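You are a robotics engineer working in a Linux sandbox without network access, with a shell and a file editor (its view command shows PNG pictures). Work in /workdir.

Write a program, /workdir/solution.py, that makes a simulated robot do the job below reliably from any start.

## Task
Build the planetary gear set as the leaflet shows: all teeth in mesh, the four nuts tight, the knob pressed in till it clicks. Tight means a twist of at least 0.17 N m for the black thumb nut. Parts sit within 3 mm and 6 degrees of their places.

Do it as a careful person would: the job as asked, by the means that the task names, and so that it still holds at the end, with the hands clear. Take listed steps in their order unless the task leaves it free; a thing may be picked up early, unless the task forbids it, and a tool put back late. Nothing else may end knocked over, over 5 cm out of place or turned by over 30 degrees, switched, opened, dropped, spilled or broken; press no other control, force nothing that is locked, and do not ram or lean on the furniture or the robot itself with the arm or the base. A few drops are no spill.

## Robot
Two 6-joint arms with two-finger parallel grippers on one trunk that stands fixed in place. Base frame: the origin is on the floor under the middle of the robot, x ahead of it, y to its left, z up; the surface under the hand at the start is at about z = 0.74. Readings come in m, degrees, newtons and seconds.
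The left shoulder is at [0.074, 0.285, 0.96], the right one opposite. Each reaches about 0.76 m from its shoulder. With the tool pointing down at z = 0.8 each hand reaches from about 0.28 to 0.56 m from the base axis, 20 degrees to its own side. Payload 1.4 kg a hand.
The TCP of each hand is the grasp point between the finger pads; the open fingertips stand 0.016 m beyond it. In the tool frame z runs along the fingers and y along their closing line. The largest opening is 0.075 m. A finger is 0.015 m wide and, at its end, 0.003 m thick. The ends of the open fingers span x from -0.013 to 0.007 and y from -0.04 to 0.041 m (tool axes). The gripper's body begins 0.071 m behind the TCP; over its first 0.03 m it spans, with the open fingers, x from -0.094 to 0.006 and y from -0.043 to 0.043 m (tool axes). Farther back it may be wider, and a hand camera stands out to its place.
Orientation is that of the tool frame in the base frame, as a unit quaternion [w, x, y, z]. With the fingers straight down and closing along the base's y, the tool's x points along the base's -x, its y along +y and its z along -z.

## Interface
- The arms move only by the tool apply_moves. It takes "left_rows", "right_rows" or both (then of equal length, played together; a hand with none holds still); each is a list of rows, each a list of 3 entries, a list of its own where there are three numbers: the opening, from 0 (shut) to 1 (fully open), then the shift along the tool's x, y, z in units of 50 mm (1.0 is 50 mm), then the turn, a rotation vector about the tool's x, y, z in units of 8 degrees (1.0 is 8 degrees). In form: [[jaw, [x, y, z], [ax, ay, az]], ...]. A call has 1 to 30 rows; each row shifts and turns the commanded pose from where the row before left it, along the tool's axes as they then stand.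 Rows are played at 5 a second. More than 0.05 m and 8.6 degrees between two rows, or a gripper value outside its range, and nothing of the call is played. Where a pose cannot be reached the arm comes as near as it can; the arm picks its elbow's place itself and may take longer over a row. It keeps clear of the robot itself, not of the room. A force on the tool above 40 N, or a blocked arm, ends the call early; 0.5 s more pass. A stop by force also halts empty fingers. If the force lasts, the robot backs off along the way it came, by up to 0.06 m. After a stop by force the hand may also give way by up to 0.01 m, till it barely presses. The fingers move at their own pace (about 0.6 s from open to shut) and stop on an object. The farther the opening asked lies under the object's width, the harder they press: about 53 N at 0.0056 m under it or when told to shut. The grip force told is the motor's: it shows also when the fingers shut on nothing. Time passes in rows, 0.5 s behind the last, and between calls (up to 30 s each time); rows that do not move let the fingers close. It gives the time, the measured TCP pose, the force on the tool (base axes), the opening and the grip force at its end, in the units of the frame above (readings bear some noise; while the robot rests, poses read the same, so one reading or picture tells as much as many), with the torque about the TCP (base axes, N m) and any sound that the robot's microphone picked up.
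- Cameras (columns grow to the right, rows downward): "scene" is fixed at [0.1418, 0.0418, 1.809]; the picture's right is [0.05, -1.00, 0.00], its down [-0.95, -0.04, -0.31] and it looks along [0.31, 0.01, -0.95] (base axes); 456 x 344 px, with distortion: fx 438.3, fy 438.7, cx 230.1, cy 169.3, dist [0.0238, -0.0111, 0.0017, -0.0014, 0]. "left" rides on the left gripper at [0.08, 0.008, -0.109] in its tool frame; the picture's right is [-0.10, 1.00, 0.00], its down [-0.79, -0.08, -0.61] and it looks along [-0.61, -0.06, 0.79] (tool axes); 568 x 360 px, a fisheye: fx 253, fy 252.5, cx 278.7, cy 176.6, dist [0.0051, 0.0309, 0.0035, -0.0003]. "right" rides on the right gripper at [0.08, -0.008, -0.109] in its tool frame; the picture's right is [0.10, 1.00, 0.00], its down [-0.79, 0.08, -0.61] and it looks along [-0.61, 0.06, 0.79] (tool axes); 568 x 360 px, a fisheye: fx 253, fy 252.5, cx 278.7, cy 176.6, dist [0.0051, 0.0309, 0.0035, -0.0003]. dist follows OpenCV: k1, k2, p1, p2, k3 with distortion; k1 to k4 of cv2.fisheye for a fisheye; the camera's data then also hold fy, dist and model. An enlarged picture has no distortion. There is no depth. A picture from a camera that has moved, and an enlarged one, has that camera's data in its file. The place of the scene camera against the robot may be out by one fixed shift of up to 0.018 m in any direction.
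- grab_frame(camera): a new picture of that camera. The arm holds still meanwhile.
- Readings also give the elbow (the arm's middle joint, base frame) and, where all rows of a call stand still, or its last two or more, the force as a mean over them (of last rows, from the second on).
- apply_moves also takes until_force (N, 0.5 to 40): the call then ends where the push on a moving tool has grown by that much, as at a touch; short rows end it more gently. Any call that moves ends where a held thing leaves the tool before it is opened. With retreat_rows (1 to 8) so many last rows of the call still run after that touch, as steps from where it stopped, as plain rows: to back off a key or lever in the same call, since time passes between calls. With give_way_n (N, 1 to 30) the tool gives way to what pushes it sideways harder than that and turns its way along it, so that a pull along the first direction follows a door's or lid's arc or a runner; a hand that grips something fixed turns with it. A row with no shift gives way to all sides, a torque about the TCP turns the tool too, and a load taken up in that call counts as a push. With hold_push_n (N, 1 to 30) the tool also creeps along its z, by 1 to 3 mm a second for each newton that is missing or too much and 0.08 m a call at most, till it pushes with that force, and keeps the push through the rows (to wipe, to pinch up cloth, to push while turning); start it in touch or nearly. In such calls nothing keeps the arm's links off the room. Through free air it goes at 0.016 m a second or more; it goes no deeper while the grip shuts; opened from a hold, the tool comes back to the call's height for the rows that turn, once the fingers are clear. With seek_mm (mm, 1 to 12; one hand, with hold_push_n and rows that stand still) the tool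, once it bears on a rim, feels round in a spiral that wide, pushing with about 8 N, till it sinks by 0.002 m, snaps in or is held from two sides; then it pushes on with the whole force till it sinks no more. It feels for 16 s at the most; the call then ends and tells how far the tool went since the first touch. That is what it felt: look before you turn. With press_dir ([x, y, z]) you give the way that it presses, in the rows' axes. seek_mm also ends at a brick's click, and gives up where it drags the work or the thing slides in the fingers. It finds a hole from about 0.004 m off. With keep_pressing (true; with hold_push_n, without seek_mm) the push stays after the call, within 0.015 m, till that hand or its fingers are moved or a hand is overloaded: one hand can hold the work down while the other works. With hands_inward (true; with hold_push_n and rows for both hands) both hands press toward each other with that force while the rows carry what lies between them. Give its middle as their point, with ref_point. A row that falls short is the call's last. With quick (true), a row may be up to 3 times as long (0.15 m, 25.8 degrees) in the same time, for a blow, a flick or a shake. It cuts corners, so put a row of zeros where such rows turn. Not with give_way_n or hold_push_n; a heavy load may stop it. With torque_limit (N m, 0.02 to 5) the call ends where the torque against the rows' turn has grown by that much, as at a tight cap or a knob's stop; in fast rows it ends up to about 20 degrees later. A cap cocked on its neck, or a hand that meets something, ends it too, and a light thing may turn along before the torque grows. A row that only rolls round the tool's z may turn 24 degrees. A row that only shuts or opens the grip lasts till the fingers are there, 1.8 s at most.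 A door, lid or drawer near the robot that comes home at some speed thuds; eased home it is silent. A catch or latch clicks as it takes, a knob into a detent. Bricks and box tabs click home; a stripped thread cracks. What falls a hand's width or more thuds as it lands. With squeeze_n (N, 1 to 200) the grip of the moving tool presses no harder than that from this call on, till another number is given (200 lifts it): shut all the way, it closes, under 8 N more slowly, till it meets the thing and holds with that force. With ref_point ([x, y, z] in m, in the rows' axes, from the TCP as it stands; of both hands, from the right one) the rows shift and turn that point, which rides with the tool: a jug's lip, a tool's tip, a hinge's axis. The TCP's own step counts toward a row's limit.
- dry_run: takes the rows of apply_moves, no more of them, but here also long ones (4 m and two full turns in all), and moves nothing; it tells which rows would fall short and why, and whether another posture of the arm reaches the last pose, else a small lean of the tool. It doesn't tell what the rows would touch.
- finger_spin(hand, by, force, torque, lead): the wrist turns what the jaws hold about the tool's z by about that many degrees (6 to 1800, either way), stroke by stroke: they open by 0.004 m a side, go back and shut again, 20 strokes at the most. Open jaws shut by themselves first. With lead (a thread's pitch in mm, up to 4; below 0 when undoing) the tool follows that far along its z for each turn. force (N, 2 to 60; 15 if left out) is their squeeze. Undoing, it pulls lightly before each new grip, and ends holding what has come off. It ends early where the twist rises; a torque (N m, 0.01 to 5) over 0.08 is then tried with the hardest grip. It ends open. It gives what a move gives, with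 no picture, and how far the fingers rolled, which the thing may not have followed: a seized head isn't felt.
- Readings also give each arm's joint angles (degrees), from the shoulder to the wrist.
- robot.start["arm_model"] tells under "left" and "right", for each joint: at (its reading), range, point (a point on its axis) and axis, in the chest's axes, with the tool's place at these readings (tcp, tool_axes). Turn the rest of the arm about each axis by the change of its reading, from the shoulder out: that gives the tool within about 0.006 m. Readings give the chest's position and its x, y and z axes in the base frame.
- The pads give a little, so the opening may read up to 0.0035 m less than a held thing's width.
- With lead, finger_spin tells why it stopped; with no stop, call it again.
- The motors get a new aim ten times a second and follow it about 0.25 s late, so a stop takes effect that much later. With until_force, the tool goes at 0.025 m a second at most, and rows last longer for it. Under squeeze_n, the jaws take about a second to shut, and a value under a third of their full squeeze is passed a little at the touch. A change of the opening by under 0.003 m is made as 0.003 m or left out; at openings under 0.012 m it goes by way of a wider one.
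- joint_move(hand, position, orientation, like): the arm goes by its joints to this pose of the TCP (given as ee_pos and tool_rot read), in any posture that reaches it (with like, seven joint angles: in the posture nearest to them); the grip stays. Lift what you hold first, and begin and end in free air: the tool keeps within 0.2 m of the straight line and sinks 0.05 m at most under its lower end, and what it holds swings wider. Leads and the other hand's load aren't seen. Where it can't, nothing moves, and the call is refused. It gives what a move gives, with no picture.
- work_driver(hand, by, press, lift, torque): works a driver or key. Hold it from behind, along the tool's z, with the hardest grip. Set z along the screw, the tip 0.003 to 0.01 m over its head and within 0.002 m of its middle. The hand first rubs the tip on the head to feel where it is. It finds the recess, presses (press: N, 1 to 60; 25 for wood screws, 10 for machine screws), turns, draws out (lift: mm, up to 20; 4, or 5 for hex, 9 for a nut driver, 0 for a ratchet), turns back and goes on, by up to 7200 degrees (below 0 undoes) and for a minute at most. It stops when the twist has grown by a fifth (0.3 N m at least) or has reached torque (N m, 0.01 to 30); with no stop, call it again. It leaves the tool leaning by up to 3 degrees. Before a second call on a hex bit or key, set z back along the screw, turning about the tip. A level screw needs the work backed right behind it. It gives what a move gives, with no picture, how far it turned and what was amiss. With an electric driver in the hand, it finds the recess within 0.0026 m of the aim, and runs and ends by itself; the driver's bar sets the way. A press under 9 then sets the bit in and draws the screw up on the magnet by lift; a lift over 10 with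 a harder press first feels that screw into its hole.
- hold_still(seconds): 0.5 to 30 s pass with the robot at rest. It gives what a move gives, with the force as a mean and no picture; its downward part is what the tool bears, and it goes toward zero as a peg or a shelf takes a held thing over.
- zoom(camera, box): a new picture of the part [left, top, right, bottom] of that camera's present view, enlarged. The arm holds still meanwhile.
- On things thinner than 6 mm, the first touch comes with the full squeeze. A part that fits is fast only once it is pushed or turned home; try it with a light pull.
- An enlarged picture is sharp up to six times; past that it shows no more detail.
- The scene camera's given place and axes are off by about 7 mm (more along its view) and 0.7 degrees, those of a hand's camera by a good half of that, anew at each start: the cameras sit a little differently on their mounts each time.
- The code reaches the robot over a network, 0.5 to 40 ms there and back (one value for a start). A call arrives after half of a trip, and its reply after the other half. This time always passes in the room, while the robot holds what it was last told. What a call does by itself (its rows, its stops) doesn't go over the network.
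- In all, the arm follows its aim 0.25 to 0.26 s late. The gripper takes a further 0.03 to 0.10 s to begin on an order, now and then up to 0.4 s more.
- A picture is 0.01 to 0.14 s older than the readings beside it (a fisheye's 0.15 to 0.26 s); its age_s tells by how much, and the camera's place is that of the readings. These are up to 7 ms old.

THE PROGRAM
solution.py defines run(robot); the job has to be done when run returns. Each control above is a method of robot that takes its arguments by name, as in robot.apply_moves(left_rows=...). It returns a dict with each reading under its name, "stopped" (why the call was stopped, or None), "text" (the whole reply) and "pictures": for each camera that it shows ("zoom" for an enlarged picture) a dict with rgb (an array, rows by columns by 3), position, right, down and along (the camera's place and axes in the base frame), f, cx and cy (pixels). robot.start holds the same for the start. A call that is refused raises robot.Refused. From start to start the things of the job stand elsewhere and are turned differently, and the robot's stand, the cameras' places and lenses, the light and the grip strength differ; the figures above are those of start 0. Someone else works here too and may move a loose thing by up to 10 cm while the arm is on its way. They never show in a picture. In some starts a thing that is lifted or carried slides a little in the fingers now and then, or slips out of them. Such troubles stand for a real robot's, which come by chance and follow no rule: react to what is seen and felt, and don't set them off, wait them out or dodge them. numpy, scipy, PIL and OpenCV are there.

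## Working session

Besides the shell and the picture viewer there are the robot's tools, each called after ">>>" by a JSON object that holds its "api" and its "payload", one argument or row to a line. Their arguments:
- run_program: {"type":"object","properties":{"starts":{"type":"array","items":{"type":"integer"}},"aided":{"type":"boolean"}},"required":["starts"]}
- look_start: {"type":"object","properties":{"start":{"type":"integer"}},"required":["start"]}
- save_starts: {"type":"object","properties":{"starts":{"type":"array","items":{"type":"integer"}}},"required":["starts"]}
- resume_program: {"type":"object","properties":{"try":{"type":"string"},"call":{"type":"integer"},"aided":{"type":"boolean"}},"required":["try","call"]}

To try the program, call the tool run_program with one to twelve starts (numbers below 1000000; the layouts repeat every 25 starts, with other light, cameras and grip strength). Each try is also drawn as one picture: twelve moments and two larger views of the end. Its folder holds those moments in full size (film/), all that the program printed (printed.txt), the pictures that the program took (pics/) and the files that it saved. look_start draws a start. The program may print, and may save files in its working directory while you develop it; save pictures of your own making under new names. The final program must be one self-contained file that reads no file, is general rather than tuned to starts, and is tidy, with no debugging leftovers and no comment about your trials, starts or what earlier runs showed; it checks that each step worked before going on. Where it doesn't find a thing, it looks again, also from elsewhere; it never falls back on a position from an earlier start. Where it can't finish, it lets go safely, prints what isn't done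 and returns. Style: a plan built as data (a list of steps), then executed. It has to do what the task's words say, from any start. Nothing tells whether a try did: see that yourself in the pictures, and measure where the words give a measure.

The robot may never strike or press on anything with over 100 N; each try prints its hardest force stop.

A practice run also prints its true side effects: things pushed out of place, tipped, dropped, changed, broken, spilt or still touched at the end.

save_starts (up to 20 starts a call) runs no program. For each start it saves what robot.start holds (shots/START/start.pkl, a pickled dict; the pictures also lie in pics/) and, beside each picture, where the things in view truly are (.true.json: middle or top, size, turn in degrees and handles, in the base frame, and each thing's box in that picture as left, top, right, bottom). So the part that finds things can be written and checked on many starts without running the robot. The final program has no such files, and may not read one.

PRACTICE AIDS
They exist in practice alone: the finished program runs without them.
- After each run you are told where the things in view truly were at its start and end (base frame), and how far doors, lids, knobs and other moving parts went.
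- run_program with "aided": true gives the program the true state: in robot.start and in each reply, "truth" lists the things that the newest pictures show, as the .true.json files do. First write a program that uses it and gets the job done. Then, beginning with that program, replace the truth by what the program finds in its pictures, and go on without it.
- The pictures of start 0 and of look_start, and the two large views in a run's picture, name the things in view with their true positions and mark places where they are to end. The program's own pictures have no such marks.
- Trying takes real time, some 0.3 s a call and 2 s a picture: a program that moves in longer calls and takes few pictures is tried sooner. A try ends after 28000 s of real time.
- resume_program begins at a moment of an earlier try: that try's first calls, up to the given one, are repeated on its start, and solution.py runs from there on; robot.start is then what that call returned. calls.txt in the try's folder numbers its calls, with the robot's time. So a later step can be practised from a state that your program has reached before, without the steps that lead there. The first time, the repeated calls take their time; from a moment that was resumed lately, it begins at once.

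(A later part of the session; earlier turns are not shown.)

```bash
cd /workdir && sed -n 168,196p src/70_builder.py; echo ......; cat src/10_geometry.py src/50_bench.py src/65_grasps.py
```

```text
            self.check_camera(arm)
        self.find_base()
        first = self.nearer_arm(self.bench.base[:3, 3])
        for arm in sorted(self.arms, key=lambda arm: arm is not first):
            self.calibrate_arm(arm, [(0, 10), (-35, 25), (35, 0)], 0.15)
        self.survey()
        for _ in range(3):
            if norm((self.bench.base[:3, 3] - WORK_SPOT)[:2]) < 0.04:
                break
            self.pull_base()
            self.calibrate_arm(self.arms[0], [(0, 0), (-50, 20)], 0.12)
            note("pulled", self.bench.base[:3, 3] / MM, spin(self.bench.base) / DEG)  #dev
        self.calibrate_arm(self.arms[0], [(0, 35), (50, 10), (20, -20)], 0.12)
        misses = self.calibrate_arm(self.arms[1], [(0, 0), (-50, 20), (0, 35), (50, 10), (20, -20)], 0.12)
        note("calibrated", gap6(np.sqrt((misses ** 2).mean(0))))  #dev
        self.bench.loose = []
        self.survey()

    # ---- finding parts

    def wanted(self):
        return [step.shape for step in PLAN if step not in self.bench.built]

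    def survey(self):
        views = [(self.overlook(arm, *spot), arm.fingers()) for arm in self.arms for spot in SURVEY[arm.side]]
        if not self.bench.surveyed:
            self.bench.note_furniture(views)
        self.bench.note_parts(views, self.wanted())

......
"""Builds the planetary gear set of the leaflet with two soft arms and their hand cameras.

Every part is found by its colour, measured by fitting a solid model to enlarged
pictures, carried to the base, lined up there by sight and seated by touch.
"""
from copy import copy
from dataclasses import dataclass, field
from functools import cached_property, lru_cache
from itertools import combinations, compress, product

import cv2
import numpy as np
from scipy.ndimage import maximum_filter1d
from scipy.optimize import least_squares
from scipy.spatial.transform import Rotation

DEG = np.pi / 180
MM = 1e-3
UP = np.array([0.0, 0.0, 1.0])
TABLE = 0.74


# ---------------------------------------------------------------- geometry

def rot(vector):
    return cv2.Rodrigues(np.array(vector, float).reshape(3))[0]


def rotvec(matrix):
    return Rotation.from_matrix(matrix).as_rotvec()


def rx(angle):
    c, s = np.cos(angle), np.sin(angle)
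    return np.array([[1, 0, 0], [0, c, -s], [0, s, c]])


def ry(angle):
    c, s = np.cos(angle), np.sin(angle)
    return np.array([[c, 0, s], [0, 1, 0], [-s, 0, c]])


def rz(angle):
    c, s = np.cos(angle), np.sin(angle)
    return np.array([[c, -s, 0], [s, c, 0], [0, 0, 1]])


def pose(rotation=np.eye(3), position=(0, 0, 0)):
    out = np.eye(4)
    out[:3, :3], out[:3, 3] = rotation, position
    return out


def inverse(frame):
    return pose(frame[:3, :3].T, -frame[:3, :3].T @ frame[:3, 3])


def carry(frame, points):
    return np.asarray(points) @ frame[:3, :3].T + frame[:3, 3]


def shifted(frame, offset):
    return pose(frame[:3, :3], frame[:3, 3] + offset)


def turned(frame, rotation, pivot):
    return pose(rotation @ frame[:3, :3], pivot + rotation @ (frame[:3, 3] - pivot))


def blend(first, second, share):
    turn = rotvec(second[:3, :3] @ first[:3, :3].T)
    return pose(rot(turn * share) @ first[:3, :3], first[:3, 3] + share * (second[:3, 3] - first[:3, 3]))


def difference(first, second, point=(0, 0, 0)):
    """The shift of a point of the second frame, and the turn, that take it to the first."""
    return np.r_[carry(first, point) - carry(second, point), rotvec(first[:3, :3] @ second[:3, :3].T)]


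def norm(vectors):
    return np.linalg.norm(vectors, axis=-1)


def unit(vectors):
    return vectors / np.maximum(norm(vectors), 1e-12)[..., None]


def angle_between(first, second):
    return float(np.arccos(np.clip(unit(first) @ unit(second), -1, 1)))


def swing(first, second):
    """The least rotation that takes one direction into another."""
    axis = np.cross(first, second)
    if norm(axis) < 1e-9:
        axis = np.cross(first, [0.6, 0.8, 0.1])
    return rot(unit(axis) * angle_between(first, second))


def heading(vector):
    return float(np.arctan2(vector[1], vector[0]))


def flat(angle):
    return np.array([np.cos(angle), np.sin(angle), 0.0])


def wrap(angle, period=2 * np.pi):
    return (angle + period / 2) % period - period / 2


def tilt(frame):
    return angle_between(frame[:3, 2], UP)


def spin(frame):
    """The turn of a part about its own axis, once it is stood upright."""
    return heading(swing(frame[:3, 2], UP) @ frame[:3, 0])


# ---------------------------------------------------------------- what is known of the table

BIN_TOP, LEAFLET_SLOPE = TABLE + 0.086, np.tan(29 * DEG)


class Relief:
    """How high things stand on the table, cell by cell."""
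    CORNER, CELL, COUNT = np.array([0.1, -0.8]), 1 * MM, np.array([800, 1600])

    def __init__(self, heights=TABLE):
        self.heights, self.grown = np.full(self.COUNT, heights, np.float32), {}

    def cells(self, points):
        index = np.clip(((points[..., :2] - self.CORNER) / self.CELL).astype(int), 0, self.COUNT - 1)
        return index[..., 0], index[..., 1]

    def add(self, points):
        np.maximum.at(self.heights, self.cells(points), points[:, 2].astype(np.float32))
        self.grown = {}
        return self

    def add_slope(self, foot, skew, middle):
        """A card that leans away from the robot, with its foot at x = foot + skew * y."""
        x, y = (self.CORNER[k] + np.arange(self.COUNT[k]) * self.CELL for k in range(2))
        rise = np.minimum((x[:, None] - foot - skew * y) / LEAFLET_SLOPE, 0.3) * (np.abs(y - middle) < 0.26)
        self.heights, self.grown = np.maximum(self.heights, (TABLE + rise).astype(np.float32)), {}
        return self

    def room(self, points, margin):
        """How far the points are, at the least, above whatever stands within the margin of them."""
        if margin not in self.grown:
            self.grown[margin] = cv2.dilate(self.heights, np.ones((2 * round(margin / self.CELL) + 1,) * 2, np.uint8))
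        return (points[..., 2] - self.grown[margin][self.cells(points)]).min(-1)

    def shows(self, eye, point):
        """Whether the line of sight to a point is free, but for its last stretch."""
        return self.room(np.linspace(eye, point + unit(eye - point) * 0.035, 40), 2 * MM) > 0


@dataclass(eq=False)
class Thing:
    """A loose part. Until it is measured from near by, its frame only tells about where it is."""
    shape: Shape
    frame: np.ndarray
    votes: float = 1.0
    measured: bool = False
    failures: int = 0

    @property
    def middle(self):
        return carry(self.frame, self.shape.middle)

    @property
    def bottom(self):
        return carry(self.frame, self.shape.points)[:, 2].min()

    def skin(self):
        if self.measured or self.shape is not KNOB:
            return carry(self.frame, self.shape.skin)
        return carry(self.frame, PLANET.skin * 1.4)


class Bench:
    """The base with the parts that are on it, the loose parts, and the things that must not be touched."""

    def __init__(self):
        self.base, self.built, self.loose, self.empty_spots, self.surveyed = None, {}, [], [], False
        self.furniture = Relief().add_slope(0.63, 0, 0.08)
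        self.unknown = Relief(self.furniture.heights)
        self.unknown.heights[280:] = np.maximum(self.unknown.heights[280:], TABLE + 0.05)
        self.unknown.heights[250:, :520] = BIN_TOP

    def assembly(self, without=None):
        """The base and the parts on it, as (shape, frame)."""
        return [(BASE, self.base)] + [(step.shape, self.base @ frame) for step, frame in self.built.items() if step is not without]

    def relief(self, without=None):
        relief = Relief((self.furniture if self.surveyed else self.unknown).heights)
        for thing in self.loose:
            if thing is not without:
                relief.add(thing.skin())
        for shape, frame in self.assembly(without) if self.base is not None and without is not BASE else ():
            relief.add(carry(frame, shape.skin))
        return relief

    def note_furniture(self, views):
        """Finds the leaflet by the marks printed on it, and the bin by its colour. Each view comes with its fingers."""
        points = landmarks([view for view, _ in views])
        feet = points[:, 0] - (points[:, 2] - TABLE) * LEAFLET_SLOPE
        marks = (points[:, 2] > TABLE + 0.04) & (points[:, 2] < TABLE + 0.3) & (np.abs(feet - self.base[0, 3] - 0.15) < 0.1)
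        feet, sides = feet[marks], points[marks, 1]
        lines = [(foot, skew) for foot in np.arange(0.58, 0.8, 0.004) for skew in np.arange(-0.26, 0.27, 0.02)]
        foot, skew = max(lines, key=lambda line: np.exp(-((feet - line[0] - line[1] * sides) / 0.008) ** 2).sum())
        on_card = np.abs(feet - foot - skew * sides) < 0.01
        if on_card.sum() >= 12:
            self.furniture = Relief().add_slope(foot - 6 * MM, skew, np.percentile(sides[on_card], [2, 98]).mean())
        for view, fingers in views:
            low, high = Plan(view, TABLE, fingers), Plan(view, BIN_TOP, fingers)
            self.furniture.add(high.points[low.bin_cells() & high.bin_cells()])
        self.surveyed = True

    def note_parts(self, views, wanted):
        """Adds the likeliest unknown parts that wide pictures show, up to the wanted number of each kind."""
        plans = [Plan(view, TABLE + 0.016, fingers) for view, fingers in views]
        for shape in SPOT_RADII:
            missing = wanted.count(shape) - len(self.parts(shape))
            spots = [spot for plan in plans if missing > 0 for spot in plan.spots(shape) if self.in_the_open(spot[1], plan.view.eye)]
            found = []
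            while spots:
                best = max(spots, key=lambda spot: spot[0])[1]
                near = [norm(point - best) < 0.012 + shape.size / 4 for _, point in spots]
                votes, points = zip(*compress(spots, near))
                point, spots = np.average(points, 0, votes), list(compress(spots, np.logical_not(near)))
                doubts = sum(other is shape and norm((point - spot)[:2]) < 0.012 + shape.size / 4 for other, spot in self.empty_spots)
                found.append((sum(votes) / (1 + max(len(votes), sum(plan.shows(point) for plan in plans))) / 10 ** doubts, point))
            for votes, point in sorted(found, key=lambda spot: -spot[0]):
                if len(self.parts(shape)) < wanted.count(shape) and self.is_vacant(point, shape):
                    self.loose.append(Thing(shape, pose(position=[*point[:2], TABLE + 5 * MM]), votes))

    def parts(self, shape):
        return [thing for thing in self.loose if thing.shape is shape]

    def in_the_open(self, point, eye):
        return 0.17 < point[0] < 0.76 and -0.6 < point[1] < 0.72 and self.furniture.room(np.linspace(eye, point, 60), MM) > 0

    def is_vacant(self, point, shape):
        """Whether no known part lies at a point."""
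        known = [(thing.shape, thing.frame) for thing in self.loose] + self.assembly()[1:]
        if shape is NUT:
            known += [(BASE, self.base)]
        for other, frame in known:
            distance = norm((point - carry(frame, other.middle))[:2])
            if {RING: 0.045, BASE: 0.06}.get(other, 0) * (other is not shape) <= distance < {BASE: 0.08, BRIDGE: 0.04}.get(other, other.radius + 8 * MM):
                return False
        return True


# ---------------------------------------------------------------- choosing a grip

@dataclass(frozen=True)
class Hold:
    """Where the pads take a part: points between them and the width in mm, the turn between such grips, and the force."""
    centres: tuple
    width: float
    every: float = 15
    squeeze: float = 200


HOLDS = {STUD: Hold(((0, 0, 30),), 8), RING: Hold(((0, 58.7, 13), (0, -58.7, 13)), 14.5),
         BRIDGE: Hold(((36, 0, 7), (-36, 0, 7)), 22, 90), PLANET: Hold(((0, 0, 20.5),), 22), SUN: Hold(((0, 0, 20.5),), 22),
         BUSHING: Hold(((0, 0, 19), (0, 0, 14)), 12.3), NUT: Hold(((0, 0, 10.5),), 23.5), KNOB: Hold(((0, 0, 49),), 33.5)}
ELBOW_ROOM = ((0.0, 8 * MM, 4 * MM), (0.5, 6 * MM, 2 * MM), (1.5, 3.5 * MM, 1 * MM))


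@dataclass(eq=False)
class Purpose:
    """Why a part is taken: the poses it may be put in, each with a cost, and whether they cover all its turns alike."""
    name: str
    cost: float
    targets: list
    lift: float = 0.03
    most_lean: float = 90
    any_turn: bool = True


@dataclass
class Grasp:
    """The tool in a part's frame, with the point between the pads, and how wide to open for it."""
    arm: Arm
    grip: np.ndarray
    centre: np.ndarray
    opening: float
    purpose: Purpose


def free_opening(relief, tool, width, floor=TABLE):
    """A cost, and the widest opening with which the hand is clear in this pose."""
    for cost, gap, margin in ELBOW_ROOM:
        opening = min(width + 2 * gap, FULL_OPENING)
        cloud = carry(tool, hand_skin(opening))
        if relief.room(cloud, margin) > 0.8 * MM and cloud[:, 2].min() > floor + 0.8 * MM:
            return cost, opening
    return np.inf, width


def pose_cost(arm, tool, lift):
    """How awkward it is to come down into a pose from that much higher."""
    if tool[2, 2] > -np.cos(63 * DEG) or (strain := arm.strain(tool)) == np.inf:
        return np.inf
    return (strain + arm.strain(shifted(tool, UP * lift))) / 2


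def best_placing(arm, grip, width, purpose, relief):
    """The cheapest of the target poses of a held part, as (cost, target, opening to let go with)."""
    best = np.inf, None, width
    costs = [extra + pose_cost(arm, target @ grip, purpose.lift) for extra, target in purpose.targets]
    for index in np.argsort(costs):
        if costs[index] >= best[0]:
            break
        target = purpose.targets[index][1]
        cost, opening = free_opening(relief, target @ grip, width)
        if costs[index] + cost < best[0] and relief.room(carry(target @ grip, hand_skin(width)), 1 * MM) > 0.5 * MM:
            best = costs[index] + cost, target, opening
    return best


def choose_grasp(arms, thing, purposes, bench, without):
    """The cheapest way to take a part for one of the purposes, or None."""
    hold, crowded, cleared = HOLDS[thing.shape], bench.relief(), bench.relief(without)
    width, floor, options = hold.width * MM, thing.bottom, []
    level = heading(thing.frame[2, :2]) if hold.every < 90 and tilt(thing.frame) > 2 * DEG else 0.0
    for arm, centre, turn, lean in product(arms, hold.centres, np.arange(0, 360, hold.every), np.arange(-90, 91, 7.5)):
        grip = pose(rz(level + turn * DEG)) @ aimed(np.array(centre) * MM, 0, lean * DEG)
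        if (cost := pose_cost(arm, thing.frame @ grip, 0.035)) < np.inf:
            options.append((cost + abs(lean) / 25 + 3 * abs((thing.frame @ grip)[2, 1]), arm, centre, lean, grip))
    placings, best, least = {}, None, np.inf
    for first_cost, arm, centre, lean, centred in sorted(options, key=lambda option: option[0]):
        for depth in (6.5, 5, 3.5, 2):
            grip = centred @ pose(position=[1 * MM, 0, (depth - 16) * MM])
            tool, cost = thing.frame @ grip, first_cost + 0.25 * (6.5 - depth)
            if cost >= least:
                break
            tightness, opening = free_opening(crowded, tool, width, floor)
            cost += tightness + 1.5 * (not bench.furniture.shows(carry(shifted(tool, UP * 0.03), arm.mount[:3, 3]), thing.middle))
            if cost >= least or cleared.room(carry(tool, hand_skin(width, (width + opening) / 2)), 1 * MM) < 0.5 * MM:
                continue
            for purpose in purposes:
                if cost + purpose.cost < least and abs(lean) <= purpose.most_lean:
                    key = purpose, arm, centre, lean, depth, purpose.any_turn or heading(grip[:3, 1])
                    if key not in placings:
                        placings[key] = purpose.cost + best_placing(arm, grip, width, purpose, cleared)[0]
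                    if cost + placings[key] < least:
                        best, least = Grasp(arm, grip, np.array(centre) * MM, opening, purpose), cost + placings[key]
    return best
```

```bash
cd /workdir && cat src/20_shapes.py; cat dev/harness.py dev/build.py exp/e4.py dev/fits.py dev/calls.py
```

```text
# ---------------------------------------------------------------- solid models (sizes in mm)

def circle(radius, count):
    angles = np.arange(count) * 2 * np.pi / count
    return np.c_[np.cos(angles), np.sin(angles)] * np.reshape(radius, (-1, 1))


def lobed(radius, depth, lobes, count):
    return circle(radius - depth / 2 * (1 - np.cos(np.arange(count) * 2 * np.pi * lobes / count)), count)


def toothed(flank, teeth, narrow=0.0, inset=0.0):
    """An outline with a tooth on the x axis; flank lists (radius, half width) from the inside out."""
    radii, widths = np.array(flank, float).T
    half = np.arcsin((widths - narrow) / radii)
    radii = radii - inset * np.linspace(0, 1, len(radii))
    angles = (np.r_[-half, half[::-1]] + np.arange(teeth)[:, None] * 2 * np.pi / teeth).ravel()
    return np.c_[np.cos(angles), np.sin(angles)] * np.tile(np.r_[radii, radii[::-1]], teeth)[:, None]


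def oblong(half_x, half_y, count=32):
    corners = np.array([[1, -1], [1, 1], [-1, 1], [-1, -1], [1, -1]]) * [half_x, half_y]
    return np.vstack([np.linspace(a, b, count // 4, endpoint=False) for a, b in zip(corners, corners[1:])])


def thinned(points, spacing):
    return points[np.unique(np.round(points / spacing) @ [1, 1e4, 1e8], return_index=True)[1]]


class Piece:
    """A solid between an outer and an inner stack of outlines, each given as (height, outline or radius)."""

    def __init__(self, colour, outer, inner=None, count=32, at=(0, 0), edges=True):
        self.colour, self.at = colour, np.array([at[0], at[1], 0.0]) * MM
        solid, inner = inner is None, inner or [(outer[0][0], 0.01), (outer[-1][0], 0.01)]
        stacks = [[(z, circle(r, count) if np.isscalar(r) else r) for z, r in s] for s in (outer, inner)]
        self.low, self.high = outer[0][0] * MM, outer[-1][0] * MM
        self.radius = max(norm(outline).max() for _, outline in stacks[0]) * MM
        self.outer, self.inner = (self.tabulate(stack) for stack in stacks)
        self.inner -= solid
        loop = stacks[0] + stacks[1][::-1]
        self.mesh = np.array([np.c_[outline, np.full(len(outline), z)] for z, outline in loop]) * MM + self.at
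        self.edges = self.trace() if edges else None

    def tabulate(self, stack):
        heights = np.array([z for z, _ in stack]) + np.arange(len(stack)) * 1e-6
        table = []
        for z in (self.low + (np.arange(48) + 0.5) / 48 * (self.high - self.low)) / MM:
            k = np.clip(np.searchsorted(heights, z), 1, len(stack) - 1)
            share = (z - heights[k - 1]) / (heights[k] - heights[k - 1])
            line = stack[k - 1][1] * (1 - share) + stack[k][1] * share
            table.append(np.interp((np.arange(720) + 0.5) * np.pi / 360 - np.pi, np.arctan2(line[:, 1], line[:, 0]),
                                   norm(line), period=2 * np.pi))
        return np.array(table) * MM

    def trace(self):
        """Sample points on the mesh edges, with tangent, both face normals and the length they stand for."""
        here = self.mesh
        beside, above = np.roll(here, -1, 1), np.roll(here, -1, 0)
        faces = unit(np.cross(beside - above, np.roll(above, -1, 1) - here))
        start = np.vstack([here.reshape(-1, 3)] * 2)
        end = np.vstack([beside.reshape(-1, 3), above.reshape(-1, 3)])
        first = np.vstack([faces.reshape(-1, 3)] * 2)
        second = np.vstack([np.roll(faces, 1, 0).reshape(-1, 3), np.roll(faces, 1, 1).reshape(-1, 3)])
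        length = norm(end - start)
        keep = (length > 0.05 * MM) & ((first * second).sum(1) < 0.9999) & (norm((end - self.at)[:, :2]) > 0.1 * MM)
        parts = np.where(keep, np.ceil(length / (0.7 * MM + self.radius / 40)), 0).astype(int)
        index = np.repeat(np.arange(len(start)), parts)
        share = (np.arange(len(index)) - np.repeat(np.cumsum(parts) - parts, parts) + 0.5) / parts[index]
        along = (end - start)[index]
        return (start[index] + along * share[:, None], unit(along), first[index], second[index],
                length[index] / parts[index])

    def join(self, others):
        """Drops the edges that lie flush with other pieces or inside them."""
        points, _, first, second, _ = self.edges
        filled = sum(np.any([other.gap(points + 0.3 * MM * way) < 0 for other in others], 0)
                     for way in (first - second, second - first, first + second))
        self.edges = tuple(column[filled % 2 == 0] for column in self.edges)

    def skin(self, spacing):
        """Points all over the surface, no farther apart than the spacing."""
        points = []
        for low, high in zip(self.mesh, np.roll(self.mesh, -1, 0)):
            rungs = np.linspace(low, high, int(norm(high - low).max() / spacing) + 2)
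            beside = np.roll(rungs, -1, 1)
            points.append(np.linspace(rungs, beside, int(norm(beside - rungs).max() / spacing) + 1, False).reshape(-1, 3))
        return thinned(np.vstack(points), spacing * 0.6)

    def gap(self, points):
        """About how far each point is from the piece; below 0 it is inside."""
        local = points - self.at
        row = np.clip(((local[..., 2] - self.low) / (self.high - self.low) * 48).astype(int), 0, 47)
        column = ((np.arctan2(local[..., 1], local[..., 0]) + np.pi) * 360 / np.pi).astype(int) % 720
        radius = np.hypot(local[..., 0], local[..., 1])
        return np.maximum(np.maximum(radius - self.outer[row, column], self.inner[row, column] - radius),
                          np.maximum(self.low - local[..., 2], local[..., 2] - self.high))

    def hit(self, eye, rays):
        """How far each ray goes until it meets the piece."""
        start = eye - self.at
        square = (rays[:, :2] ** 2).sum(1) + 1e-12
        middle = -(rays[:, :2] @ start[:2]) / square
        half = np.sqrt(np.maximum(middle ** 2 - (start[:2] @ start[:2] - self.radius ** 2) / square, 0))
        slab = (np.array([[self.low], [self.high]]) - start[2]) / (rays[:, 2] + 1e-12)
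        near = np.maximum(np.maximum(middle - half, slab.min(0)), 0)
        far = np.minimum(middle + half, slab.max(0))
        distance = np.full(len(rays), np.inf)
        some = np.flatnonzero(far > near)
        if len(some):
            steps = near[some, None] + (far - near)[some, None] * (np.arange(20) + 0.3) / 20
            inside = self.gap(eye + rays[some, None] * steps[..., None]) < 0
            distance[some] = np.where(inside, steps, np.inf).min(1)
        return distance


@dataclass(eq=False)
class Shape:
    """A part's model. Its frame has z along the axis and the origin in the underside."""
    name: str
    colour: str
    pieces: list
    period: float = 0.0
    riders: tuple = ()

    def __post_init__(self):
        points = np.vstack([piece.mesh.reshape(-1, 3) for piece in self.pieces])
        self.height, self.radius = points[:, 2].max(), norm(points[:, :2]).max()
        self.middle = UP * self.height / 2
        self.size = np.hypot(2 * self.radius, self.height)
        self.points = thinned(points, self.size / 16)
        for piece in self.pieces:
            others = [other for other in self.pieces if other is not piece and other.colour == piece.colour]
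            if others and piece.edges:
                piece.join(others)

    @cached_property
    def skin(self):
        return np.vstack([piece.skin(1.2 * MM) for piece in self.pieces])

    def carrying(self, riders):
        """This model with others, given as (shape, frame), fixed to it."""
        loaded = copy(self)
        loaded.riders = riders
        return loaded


def post(low, high, radius, foot=0.0, head=0.0):
    """A round stack of outlines whose radius is less by foot and by head at its ends."""
    stack = [(low, radius - foot), (low + abs(foot), radius), (high - abs(head), radius), (high, radius - head)]
    return list(dict.fromkeys(stack))


def fluted(low, high, radius, depth, lobes, bevel):
    full, end = lobed(radius, depth, lobes, 6 * lobes), lobed(radius - bevel, depth, lobes, 6 * lobes)
    return [(low, end), (low + bevel, full), (high - bevel, full), (high, end)]


def gear_shape(name, colour, bore):
    flank = [(14.75, 1.9), (17.37, 2.3), (18.9, 1.7), (20.4, 0.87)]
    full, ridge = toothed(flank, 12), toothed(flank, 12, 0.4, 0.95)
    mouth, hole = (toothed([(r, r * share) for share in (0.22, 0.16, 0.1, 0.04)], 12) for r in (bore + 1, bore))
    return Shape(name, colour, [Piece(colour, [(0, ridge), (1.95, full), (10.05, full), (12, ridge)], [(0, mouth), (1, hole), (12, hole)]),
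                                Piece(colour, post(12, 24, 11, 0, 0.6), post(12, 24, bore, 0, -1), 48)], 30 * DEG)


def ring_shape():
    """The ring has a gap between two teeth on its x axis."""
    full, ridge = toothed([(51.5, 3.4), (57.0, 0.85)], 36), toothed([(52.4, 4.0), (57.0, 1.45)], 36)
    wall = [(z, toothed([(r, r * 0.0654), (r, r * 0.0218)], 36)) for z, r in post(0, 16, 66, 0.5, 0.5)]
    return Shape("ring", "blue", [Piece("blue", wall, [(0, ridge), (1.9, full), (14.1, full), (16, ridge)])], 10 * DEG)


def bridge_shape():
    spots = [36 * flat(k * np.pi / 2)[:2] for k in range(4)]
    eyes = [Piece("green", post(0, 10, 11, 0.6, 0.6), post(0, 10, 4.5, -1, -1), at=spot) for spot in spots]
    arms = [Piece("green", [(z, oblong(*(size + r))) for z, r in post(0, 10, 0, 0.6, 0.6)], at=spot * 0.55)
            for spot, size in zip(spots, np.array([(8.5, 6.5), (6.5, 8.5)] * 2))]
    return Shape("bridge", "green", [Piece("green", post(0, 10, 14.5, 0.6, 0.6), post(0, 10, 8, -1, -1))] + eyes + arms, 90 * DEG)


def base_shape():
    plate = [(0, oblong(75, 75, 64)), (PLATE - 0.5, oblong(75, 75, 64)), (PLATE, oblong(74.5, 74.5, 64))]
    rim = Piece("black", post(PLATE, PLATE + 2.9, 72.6), post(PLATE, PLATE + 2.9, 67.2), 120)
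    studs = [Piece("steel", post(PLATE, STUD_TOP, 4, 0, 1), count=24, at=spot / MM) for spot in STUDS]
    return Shape("base", "black", [Piece("grey", plate, count=64), rim, Piece("steel", post(PLATE, PLATE + 10, 4, 0, 1), count=24)] + studs,
                 90 * DEG)


@lru_cache
def finger_shape(width):
    """Both fingers in the tool's frame."""
    sections = [(-56, 5, -80, 24), (-29, 4.7, -38.8, 13.5), (-10, 6.2, -26.3, 5.9), (7, 5.3, -15.2, 3.9),
                (14.5, 5.2, -7.6, 2.55), (16, 3.5, -6.3, 1.8)]
    pieces = []
    for side in (1, -1):
        stack = [(z, oblong((front - back) / 2, thick / 2, 48) + [(front + back) / 2, side * (thick / 2 - 0.9)])
                 for z, front, back, thick in sections]
        for part, edges in ((stack[:2], False), (stack[1:3], True), (stack[2:], True)):
            pieces.append(Piece("dark", part, count=48, at=(0, side * (width / MM / 2 + 0.9)), edges=edges))
    shape = Shape("fingers", "dark", pieces)
    shape.middle = UP * 16 * MM
    return shape


def block(low, high, spacing):
    axes = [np.linspace(a, b, int((b - a) / spacing) + 2) for a, b in zip(low, high)]
    points = np.stack(np.meshgrid(*axes), -1).reshape(-1, 3)
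    return points[((points == low) | (points == high)).any(1)] * MM


FINGER_SKIN = np.vstack([piece.skin(spacing * MM) for piece, spacing in zip(finger_shape(0).pieces, (9, 6, 3))])
BODY_SKIN = np.vstack([block((-94, -50, -130), (6, 50, -71), 12), block((66, -20, -130), (94, 20, -100), 8)])


def hand_skin(*widths):
    """Points on the gripper and its camera, in the tool's frame, with the fingers at each of these openings."""
    return np.vstack([BODY_SKIN] + [(FINGER_SKIN + [0, width / 2, 0]) * [1, side, 1] for width in widths for side in (1, -1)])


PLATE, STUD_TOP = 14, 59
STUDS = [36 * MM * flat((k + 0.5) * np.pi / 2) for k in range(4)]
BASE, RING, BRIDGE = base_shape(), ring_shape(), bridge_shape()
PLANET, SUN = gear_shape("planet", "orange", 6.5), gear_shape("sun", "yellow", 4.3)
STUD = Shape("stud", "steel", [Piece("steel", post(0, STUD_TOP, 4, 0, 1))])
BUSHING = Shape("bushing", "brass", [Piece("brass", post(0, 26, 6.17, 0.35, 0.35), post(0, 26, 4.3, -0.35, -0.35), 40)])
NUT = Shape("nut", "slate", [Piece("slate", fluted(4, 15, 12, 1.07, 10, 1.05), post(4, 15, 4.3), 60),
                             Piece("brass", post(0, 4, 8, 0.7), post(0, 4, 4.3, -0.7))], 36 * DEG)
KNOB = Shape("knob", "red", [Piece("red", fluted(41.3, 56.4, 17, 0.95, 14, 1.6), count=84),
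                             Piece("red", post(0, 10, 3.8, 1.3) + post(10, 41.3, 6.9, 1))], 2 * np.pi / 14)




# ======== dev harness (not part of the final program)
import pickle as _pickle, time as _time, traceback as _tb, os as _os, glob as _glob, gzip as _gzip
np.set_printoptions(precision=4, suppress=True, linewidth=190)
_REC = [None]


def note(*words):
    def show(w):
        if isinstance(w, (float, np.floating)): return f"{w:.2f}"
        if isinstance(w, np.ndarray): return "[" + " ".join(f"{x:.1f}" for x in w.ravel()) + "]"
        return str(w)
    with open("notes.txt", "a") as f: f.write(f"{len(_REC[0].log) - 1} " + " ".join(map(show, words)) + "\n")


def keep(tag, view, things, score=0.0):
    """Remembers a fit so that it can be drawn or redone offline."""
    _REC[0].fits.append((len(_REC[0].log) - 1, tag, view.number, view.frame, [(s.name, f) for s, f in things], score))


def gap6(d): return np.array(d) / np.repeat([MM, DEG], 3)


def true_parts():
    """(name, offset from the nearest spot, foot height, tilt, yaw on base) of the parts that are over the base"""
    truth = next((r["truth"] for _, _, r in reversed(_REC[0].log) if r.get("truth")), None)
    base = [t for t in truth or [] if t["name"] == "gear base"]
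    if not base: return []
    centre, yaw, out = np.array(base[0]["centre"]), base[0]["yaw"] * DEG, []
    for t in truth:
        d = (np.array(t["centre"]) - centre) * [1, 1, 0]
        if t is not base[0] and norm(d) < 0.09:
            miss = min((rz(yaw) @ spot - d for spot in [CENTRE, *STUDS]), key=norm)
            out.append((t["name"].split()[-2 if "gear" in t["name"] else -1], miss[:2] / MM, round((t["foot_top_z"][0] - TABLE) / MM), t["tilt"], round(t["yaw"] - yaw / DEG)))
    return out


def true_miss(arm, step):
    some = [t for t in true_parts() if t[0] == step.shape.name]
    if not some: return ""
    t = max(some, key=lambda t: t[2])
    return f"TRUE [{t[1][0]:.1f} {t[1][1]:.1f}] foot {t[2]} tilt {t[3]}"


def true_state():
    return " ".join(f"{n[:2]}({m[0]:.0f},{m[1]:.0f},z{z}" + (f",t{t}" if t else "") + ")" for n, m, z, t, y in true_parts())


class _Saver(_pickle.Pickler):
    def persistent_id(self, o):
        if isinstance(o, Shape): return "shape", o.name
        if isinstance(o, Step): return "step", PLAN.index(o)
        if isinstance(o, Recorder): return "robot", 0
        if isinstance(o, type) and globals().get(o.__name__) is o: return "class", o.__name__


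class _Loader(_pickle.Unpickler):
    def persistent_load(self, pid):
        kind, key = pid
        return {"shape": lambda: globals()[key.upper()], "step": lambda: PLAN[key], "robot": lambda: _REC[0], "class": lambda: globals()[key]}[kind]()


def checkpoint(builder):
    for r in (builder.bench.furniture, builder.bench.unknown): r.grown = {}
    with _gzip.open(f"state_{len(_REC[0].log) - 1}.pkl", "wb", 1) as f: _Saver(f).dump(builder)
    note("CHECKPOINT", len(builder.bench.built), "built", true_state())


def restore(run, call):
    with _gzip.open(f"/workdir/runs/{run}/state_{call}.pkl", "rb") as f: return _Loader(f).load()


class Recorder:
    def __init__(self, robot):
        self._robot, self.start, self.Refused, self.fits, self.pictures = robot, robot.start, robot.Refused, [], 0
        self.log = [("start", {}, self._strip(robot.start))]

    def _strip(self, r):
        r = dict(r)
        r["pictures"] = {c: {k: v for k, v in p.items() if k != "rgb"} for c, p in r.get("pictures", {}).items()}
        return r

    def __getattr__(self, name):
        def call(**kw):
            r = getattr(self._robot, name)(**kw)
            for p in r.get("pictures", {}).values(): p["number"] = len(self.log)
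            self.log.append((name, kw, self._strip(r)))
            return r
        return call


_main = globals().get("experiment") or run


def run(robot):
    rec = _REC[0] = Recorder(robot)
    t0, c0 = _time.time(), _time.process_time()
    try:
        _main(rec)
    except BaseException:
        print(_tb.format_exc()[-1500:])
    finally:
        _pickle.dump(rec.log, open("log.pkl", "wb")); _pickle.dump(rec.fits, open("fits.pkl", "wb"))
        print("calls", len(rec.log), "wall", round(_time.time() - t0), "cpu", round(_time.process_time() - c0))
"""build.py final | build.py dev [experiment.py];  lines ending in #dev are left out of the final program"""
import glob,sys
text=''.join(open(f).read() for f in sorted(glob.glob('/workdir/src/*.py')))
if sys.argv[1]!='final':
    for f in sys.argv[2:]: text+='\n\n'+open(f).read()
    text+=open('/workdir/dev/harness.py').read()
else: text=''.join(l for l in text.splitlines(True) if not l.rstrip().endswith('#dev'))
compile(text,'solution.py','exec')
open('/workdir/solution.py','w').write(text.rstrip()+'\n')
RESUME = None
def experiment(robot):
    if RESUME: b = restore(*RESUME)
    else:
        b = Builder(robot); b.prepare(); checkpoint(b)
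    for step in PLAN:
        if step not in b.bench.built:
            note("STEP", PLAN.index(step), step.shape.name)
            b.fit_part(step); checkpoint(b)
"""fits.py run first last [tag] [cols] : montage of the kept fits"""
from rec import *
def load_fits(run):
    d=glob.glob(f'/workdir/runs/{run}*')[0]; log=load_log(d); out=[]
    for i,tag,number,frame,things,score in pickle.load(open(d+'/fits.pkl','rb')):
        p=list(log[number][2]['pictures'].values())[0]; out.append((i,tag,p,frame,[(globals()[n.upper()] if n!='fingers' else finger_shape(log[number][2].get('left_grip_width' if log[number][1]['camera']=='left' else 'right_grip_width',.075)),f) for n,f in things],score))
    return log,out
if __name__=='__main__':
    log,F=load_fits(sys.argv[1]); ims=[]; tag=sys.argv[4] if len(sys.argv)>4 else ''
    for i,t,p,frame,things,score in F:
        if int(sys.argv[2])<=i<=int(sys.argv[3]) and (tag in ('','all') or t in tag.split(',')): ims.append(draw(View(rgb(p),frame),things,text=f'{i} {t} {score:.2f}'))
    cols=int(sys.argv[5]) if len(sys.argv)>5 else min(len(ims),4 if len(ims)>6 else 3); montage(ims,cols,min(1,1800/568/cols),'/workdir/tmp/m.png')
"""calls.py run first last : one line per call"""
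from rec import *
log=pickle.load(open(glob.glob(f'/workdir/runs/{sys.argv[1]}*')[0]+'/log.pkl','rb')); k=0
for i,(n,kw,r) in enumerate(log):
    k+=len(r['pictures'])>0 and i>0
    if not int(sys.argv[2])<=i<=int(sys.argv[3]): continue
    s=kw.get('hand') or kw.get('camera') or ('left' if 'left_rows' in kw else 'right')
    if r['pictures'] or s+'_ee_pos' not in r: print(i,n,s,'pic',k); continue
    T=read_pose(r,s); opt={a:b for a,b in kw.items() if a not in('left_rows','right_rows','hand','position','orientation','like')}
    extra=[l for l in r['text'].split('\n') if not l.startswith(('t:','left_','right_','chest','truth')) and 'joints allow' not in l]
    print(i,n[:5],s[0],len(kw.get(s+'_rows',[])),f"t{r['t']:.0f}",(T[:3,3]/MM).round(1),'lean',round(np.arccos(-T[2,2])/DEG),'F',r[s+'_contact_force'],'w',r[s+'_grip_width'],r[s+'_finger_force'],opt or '',' '.join(extra)[:200])
```

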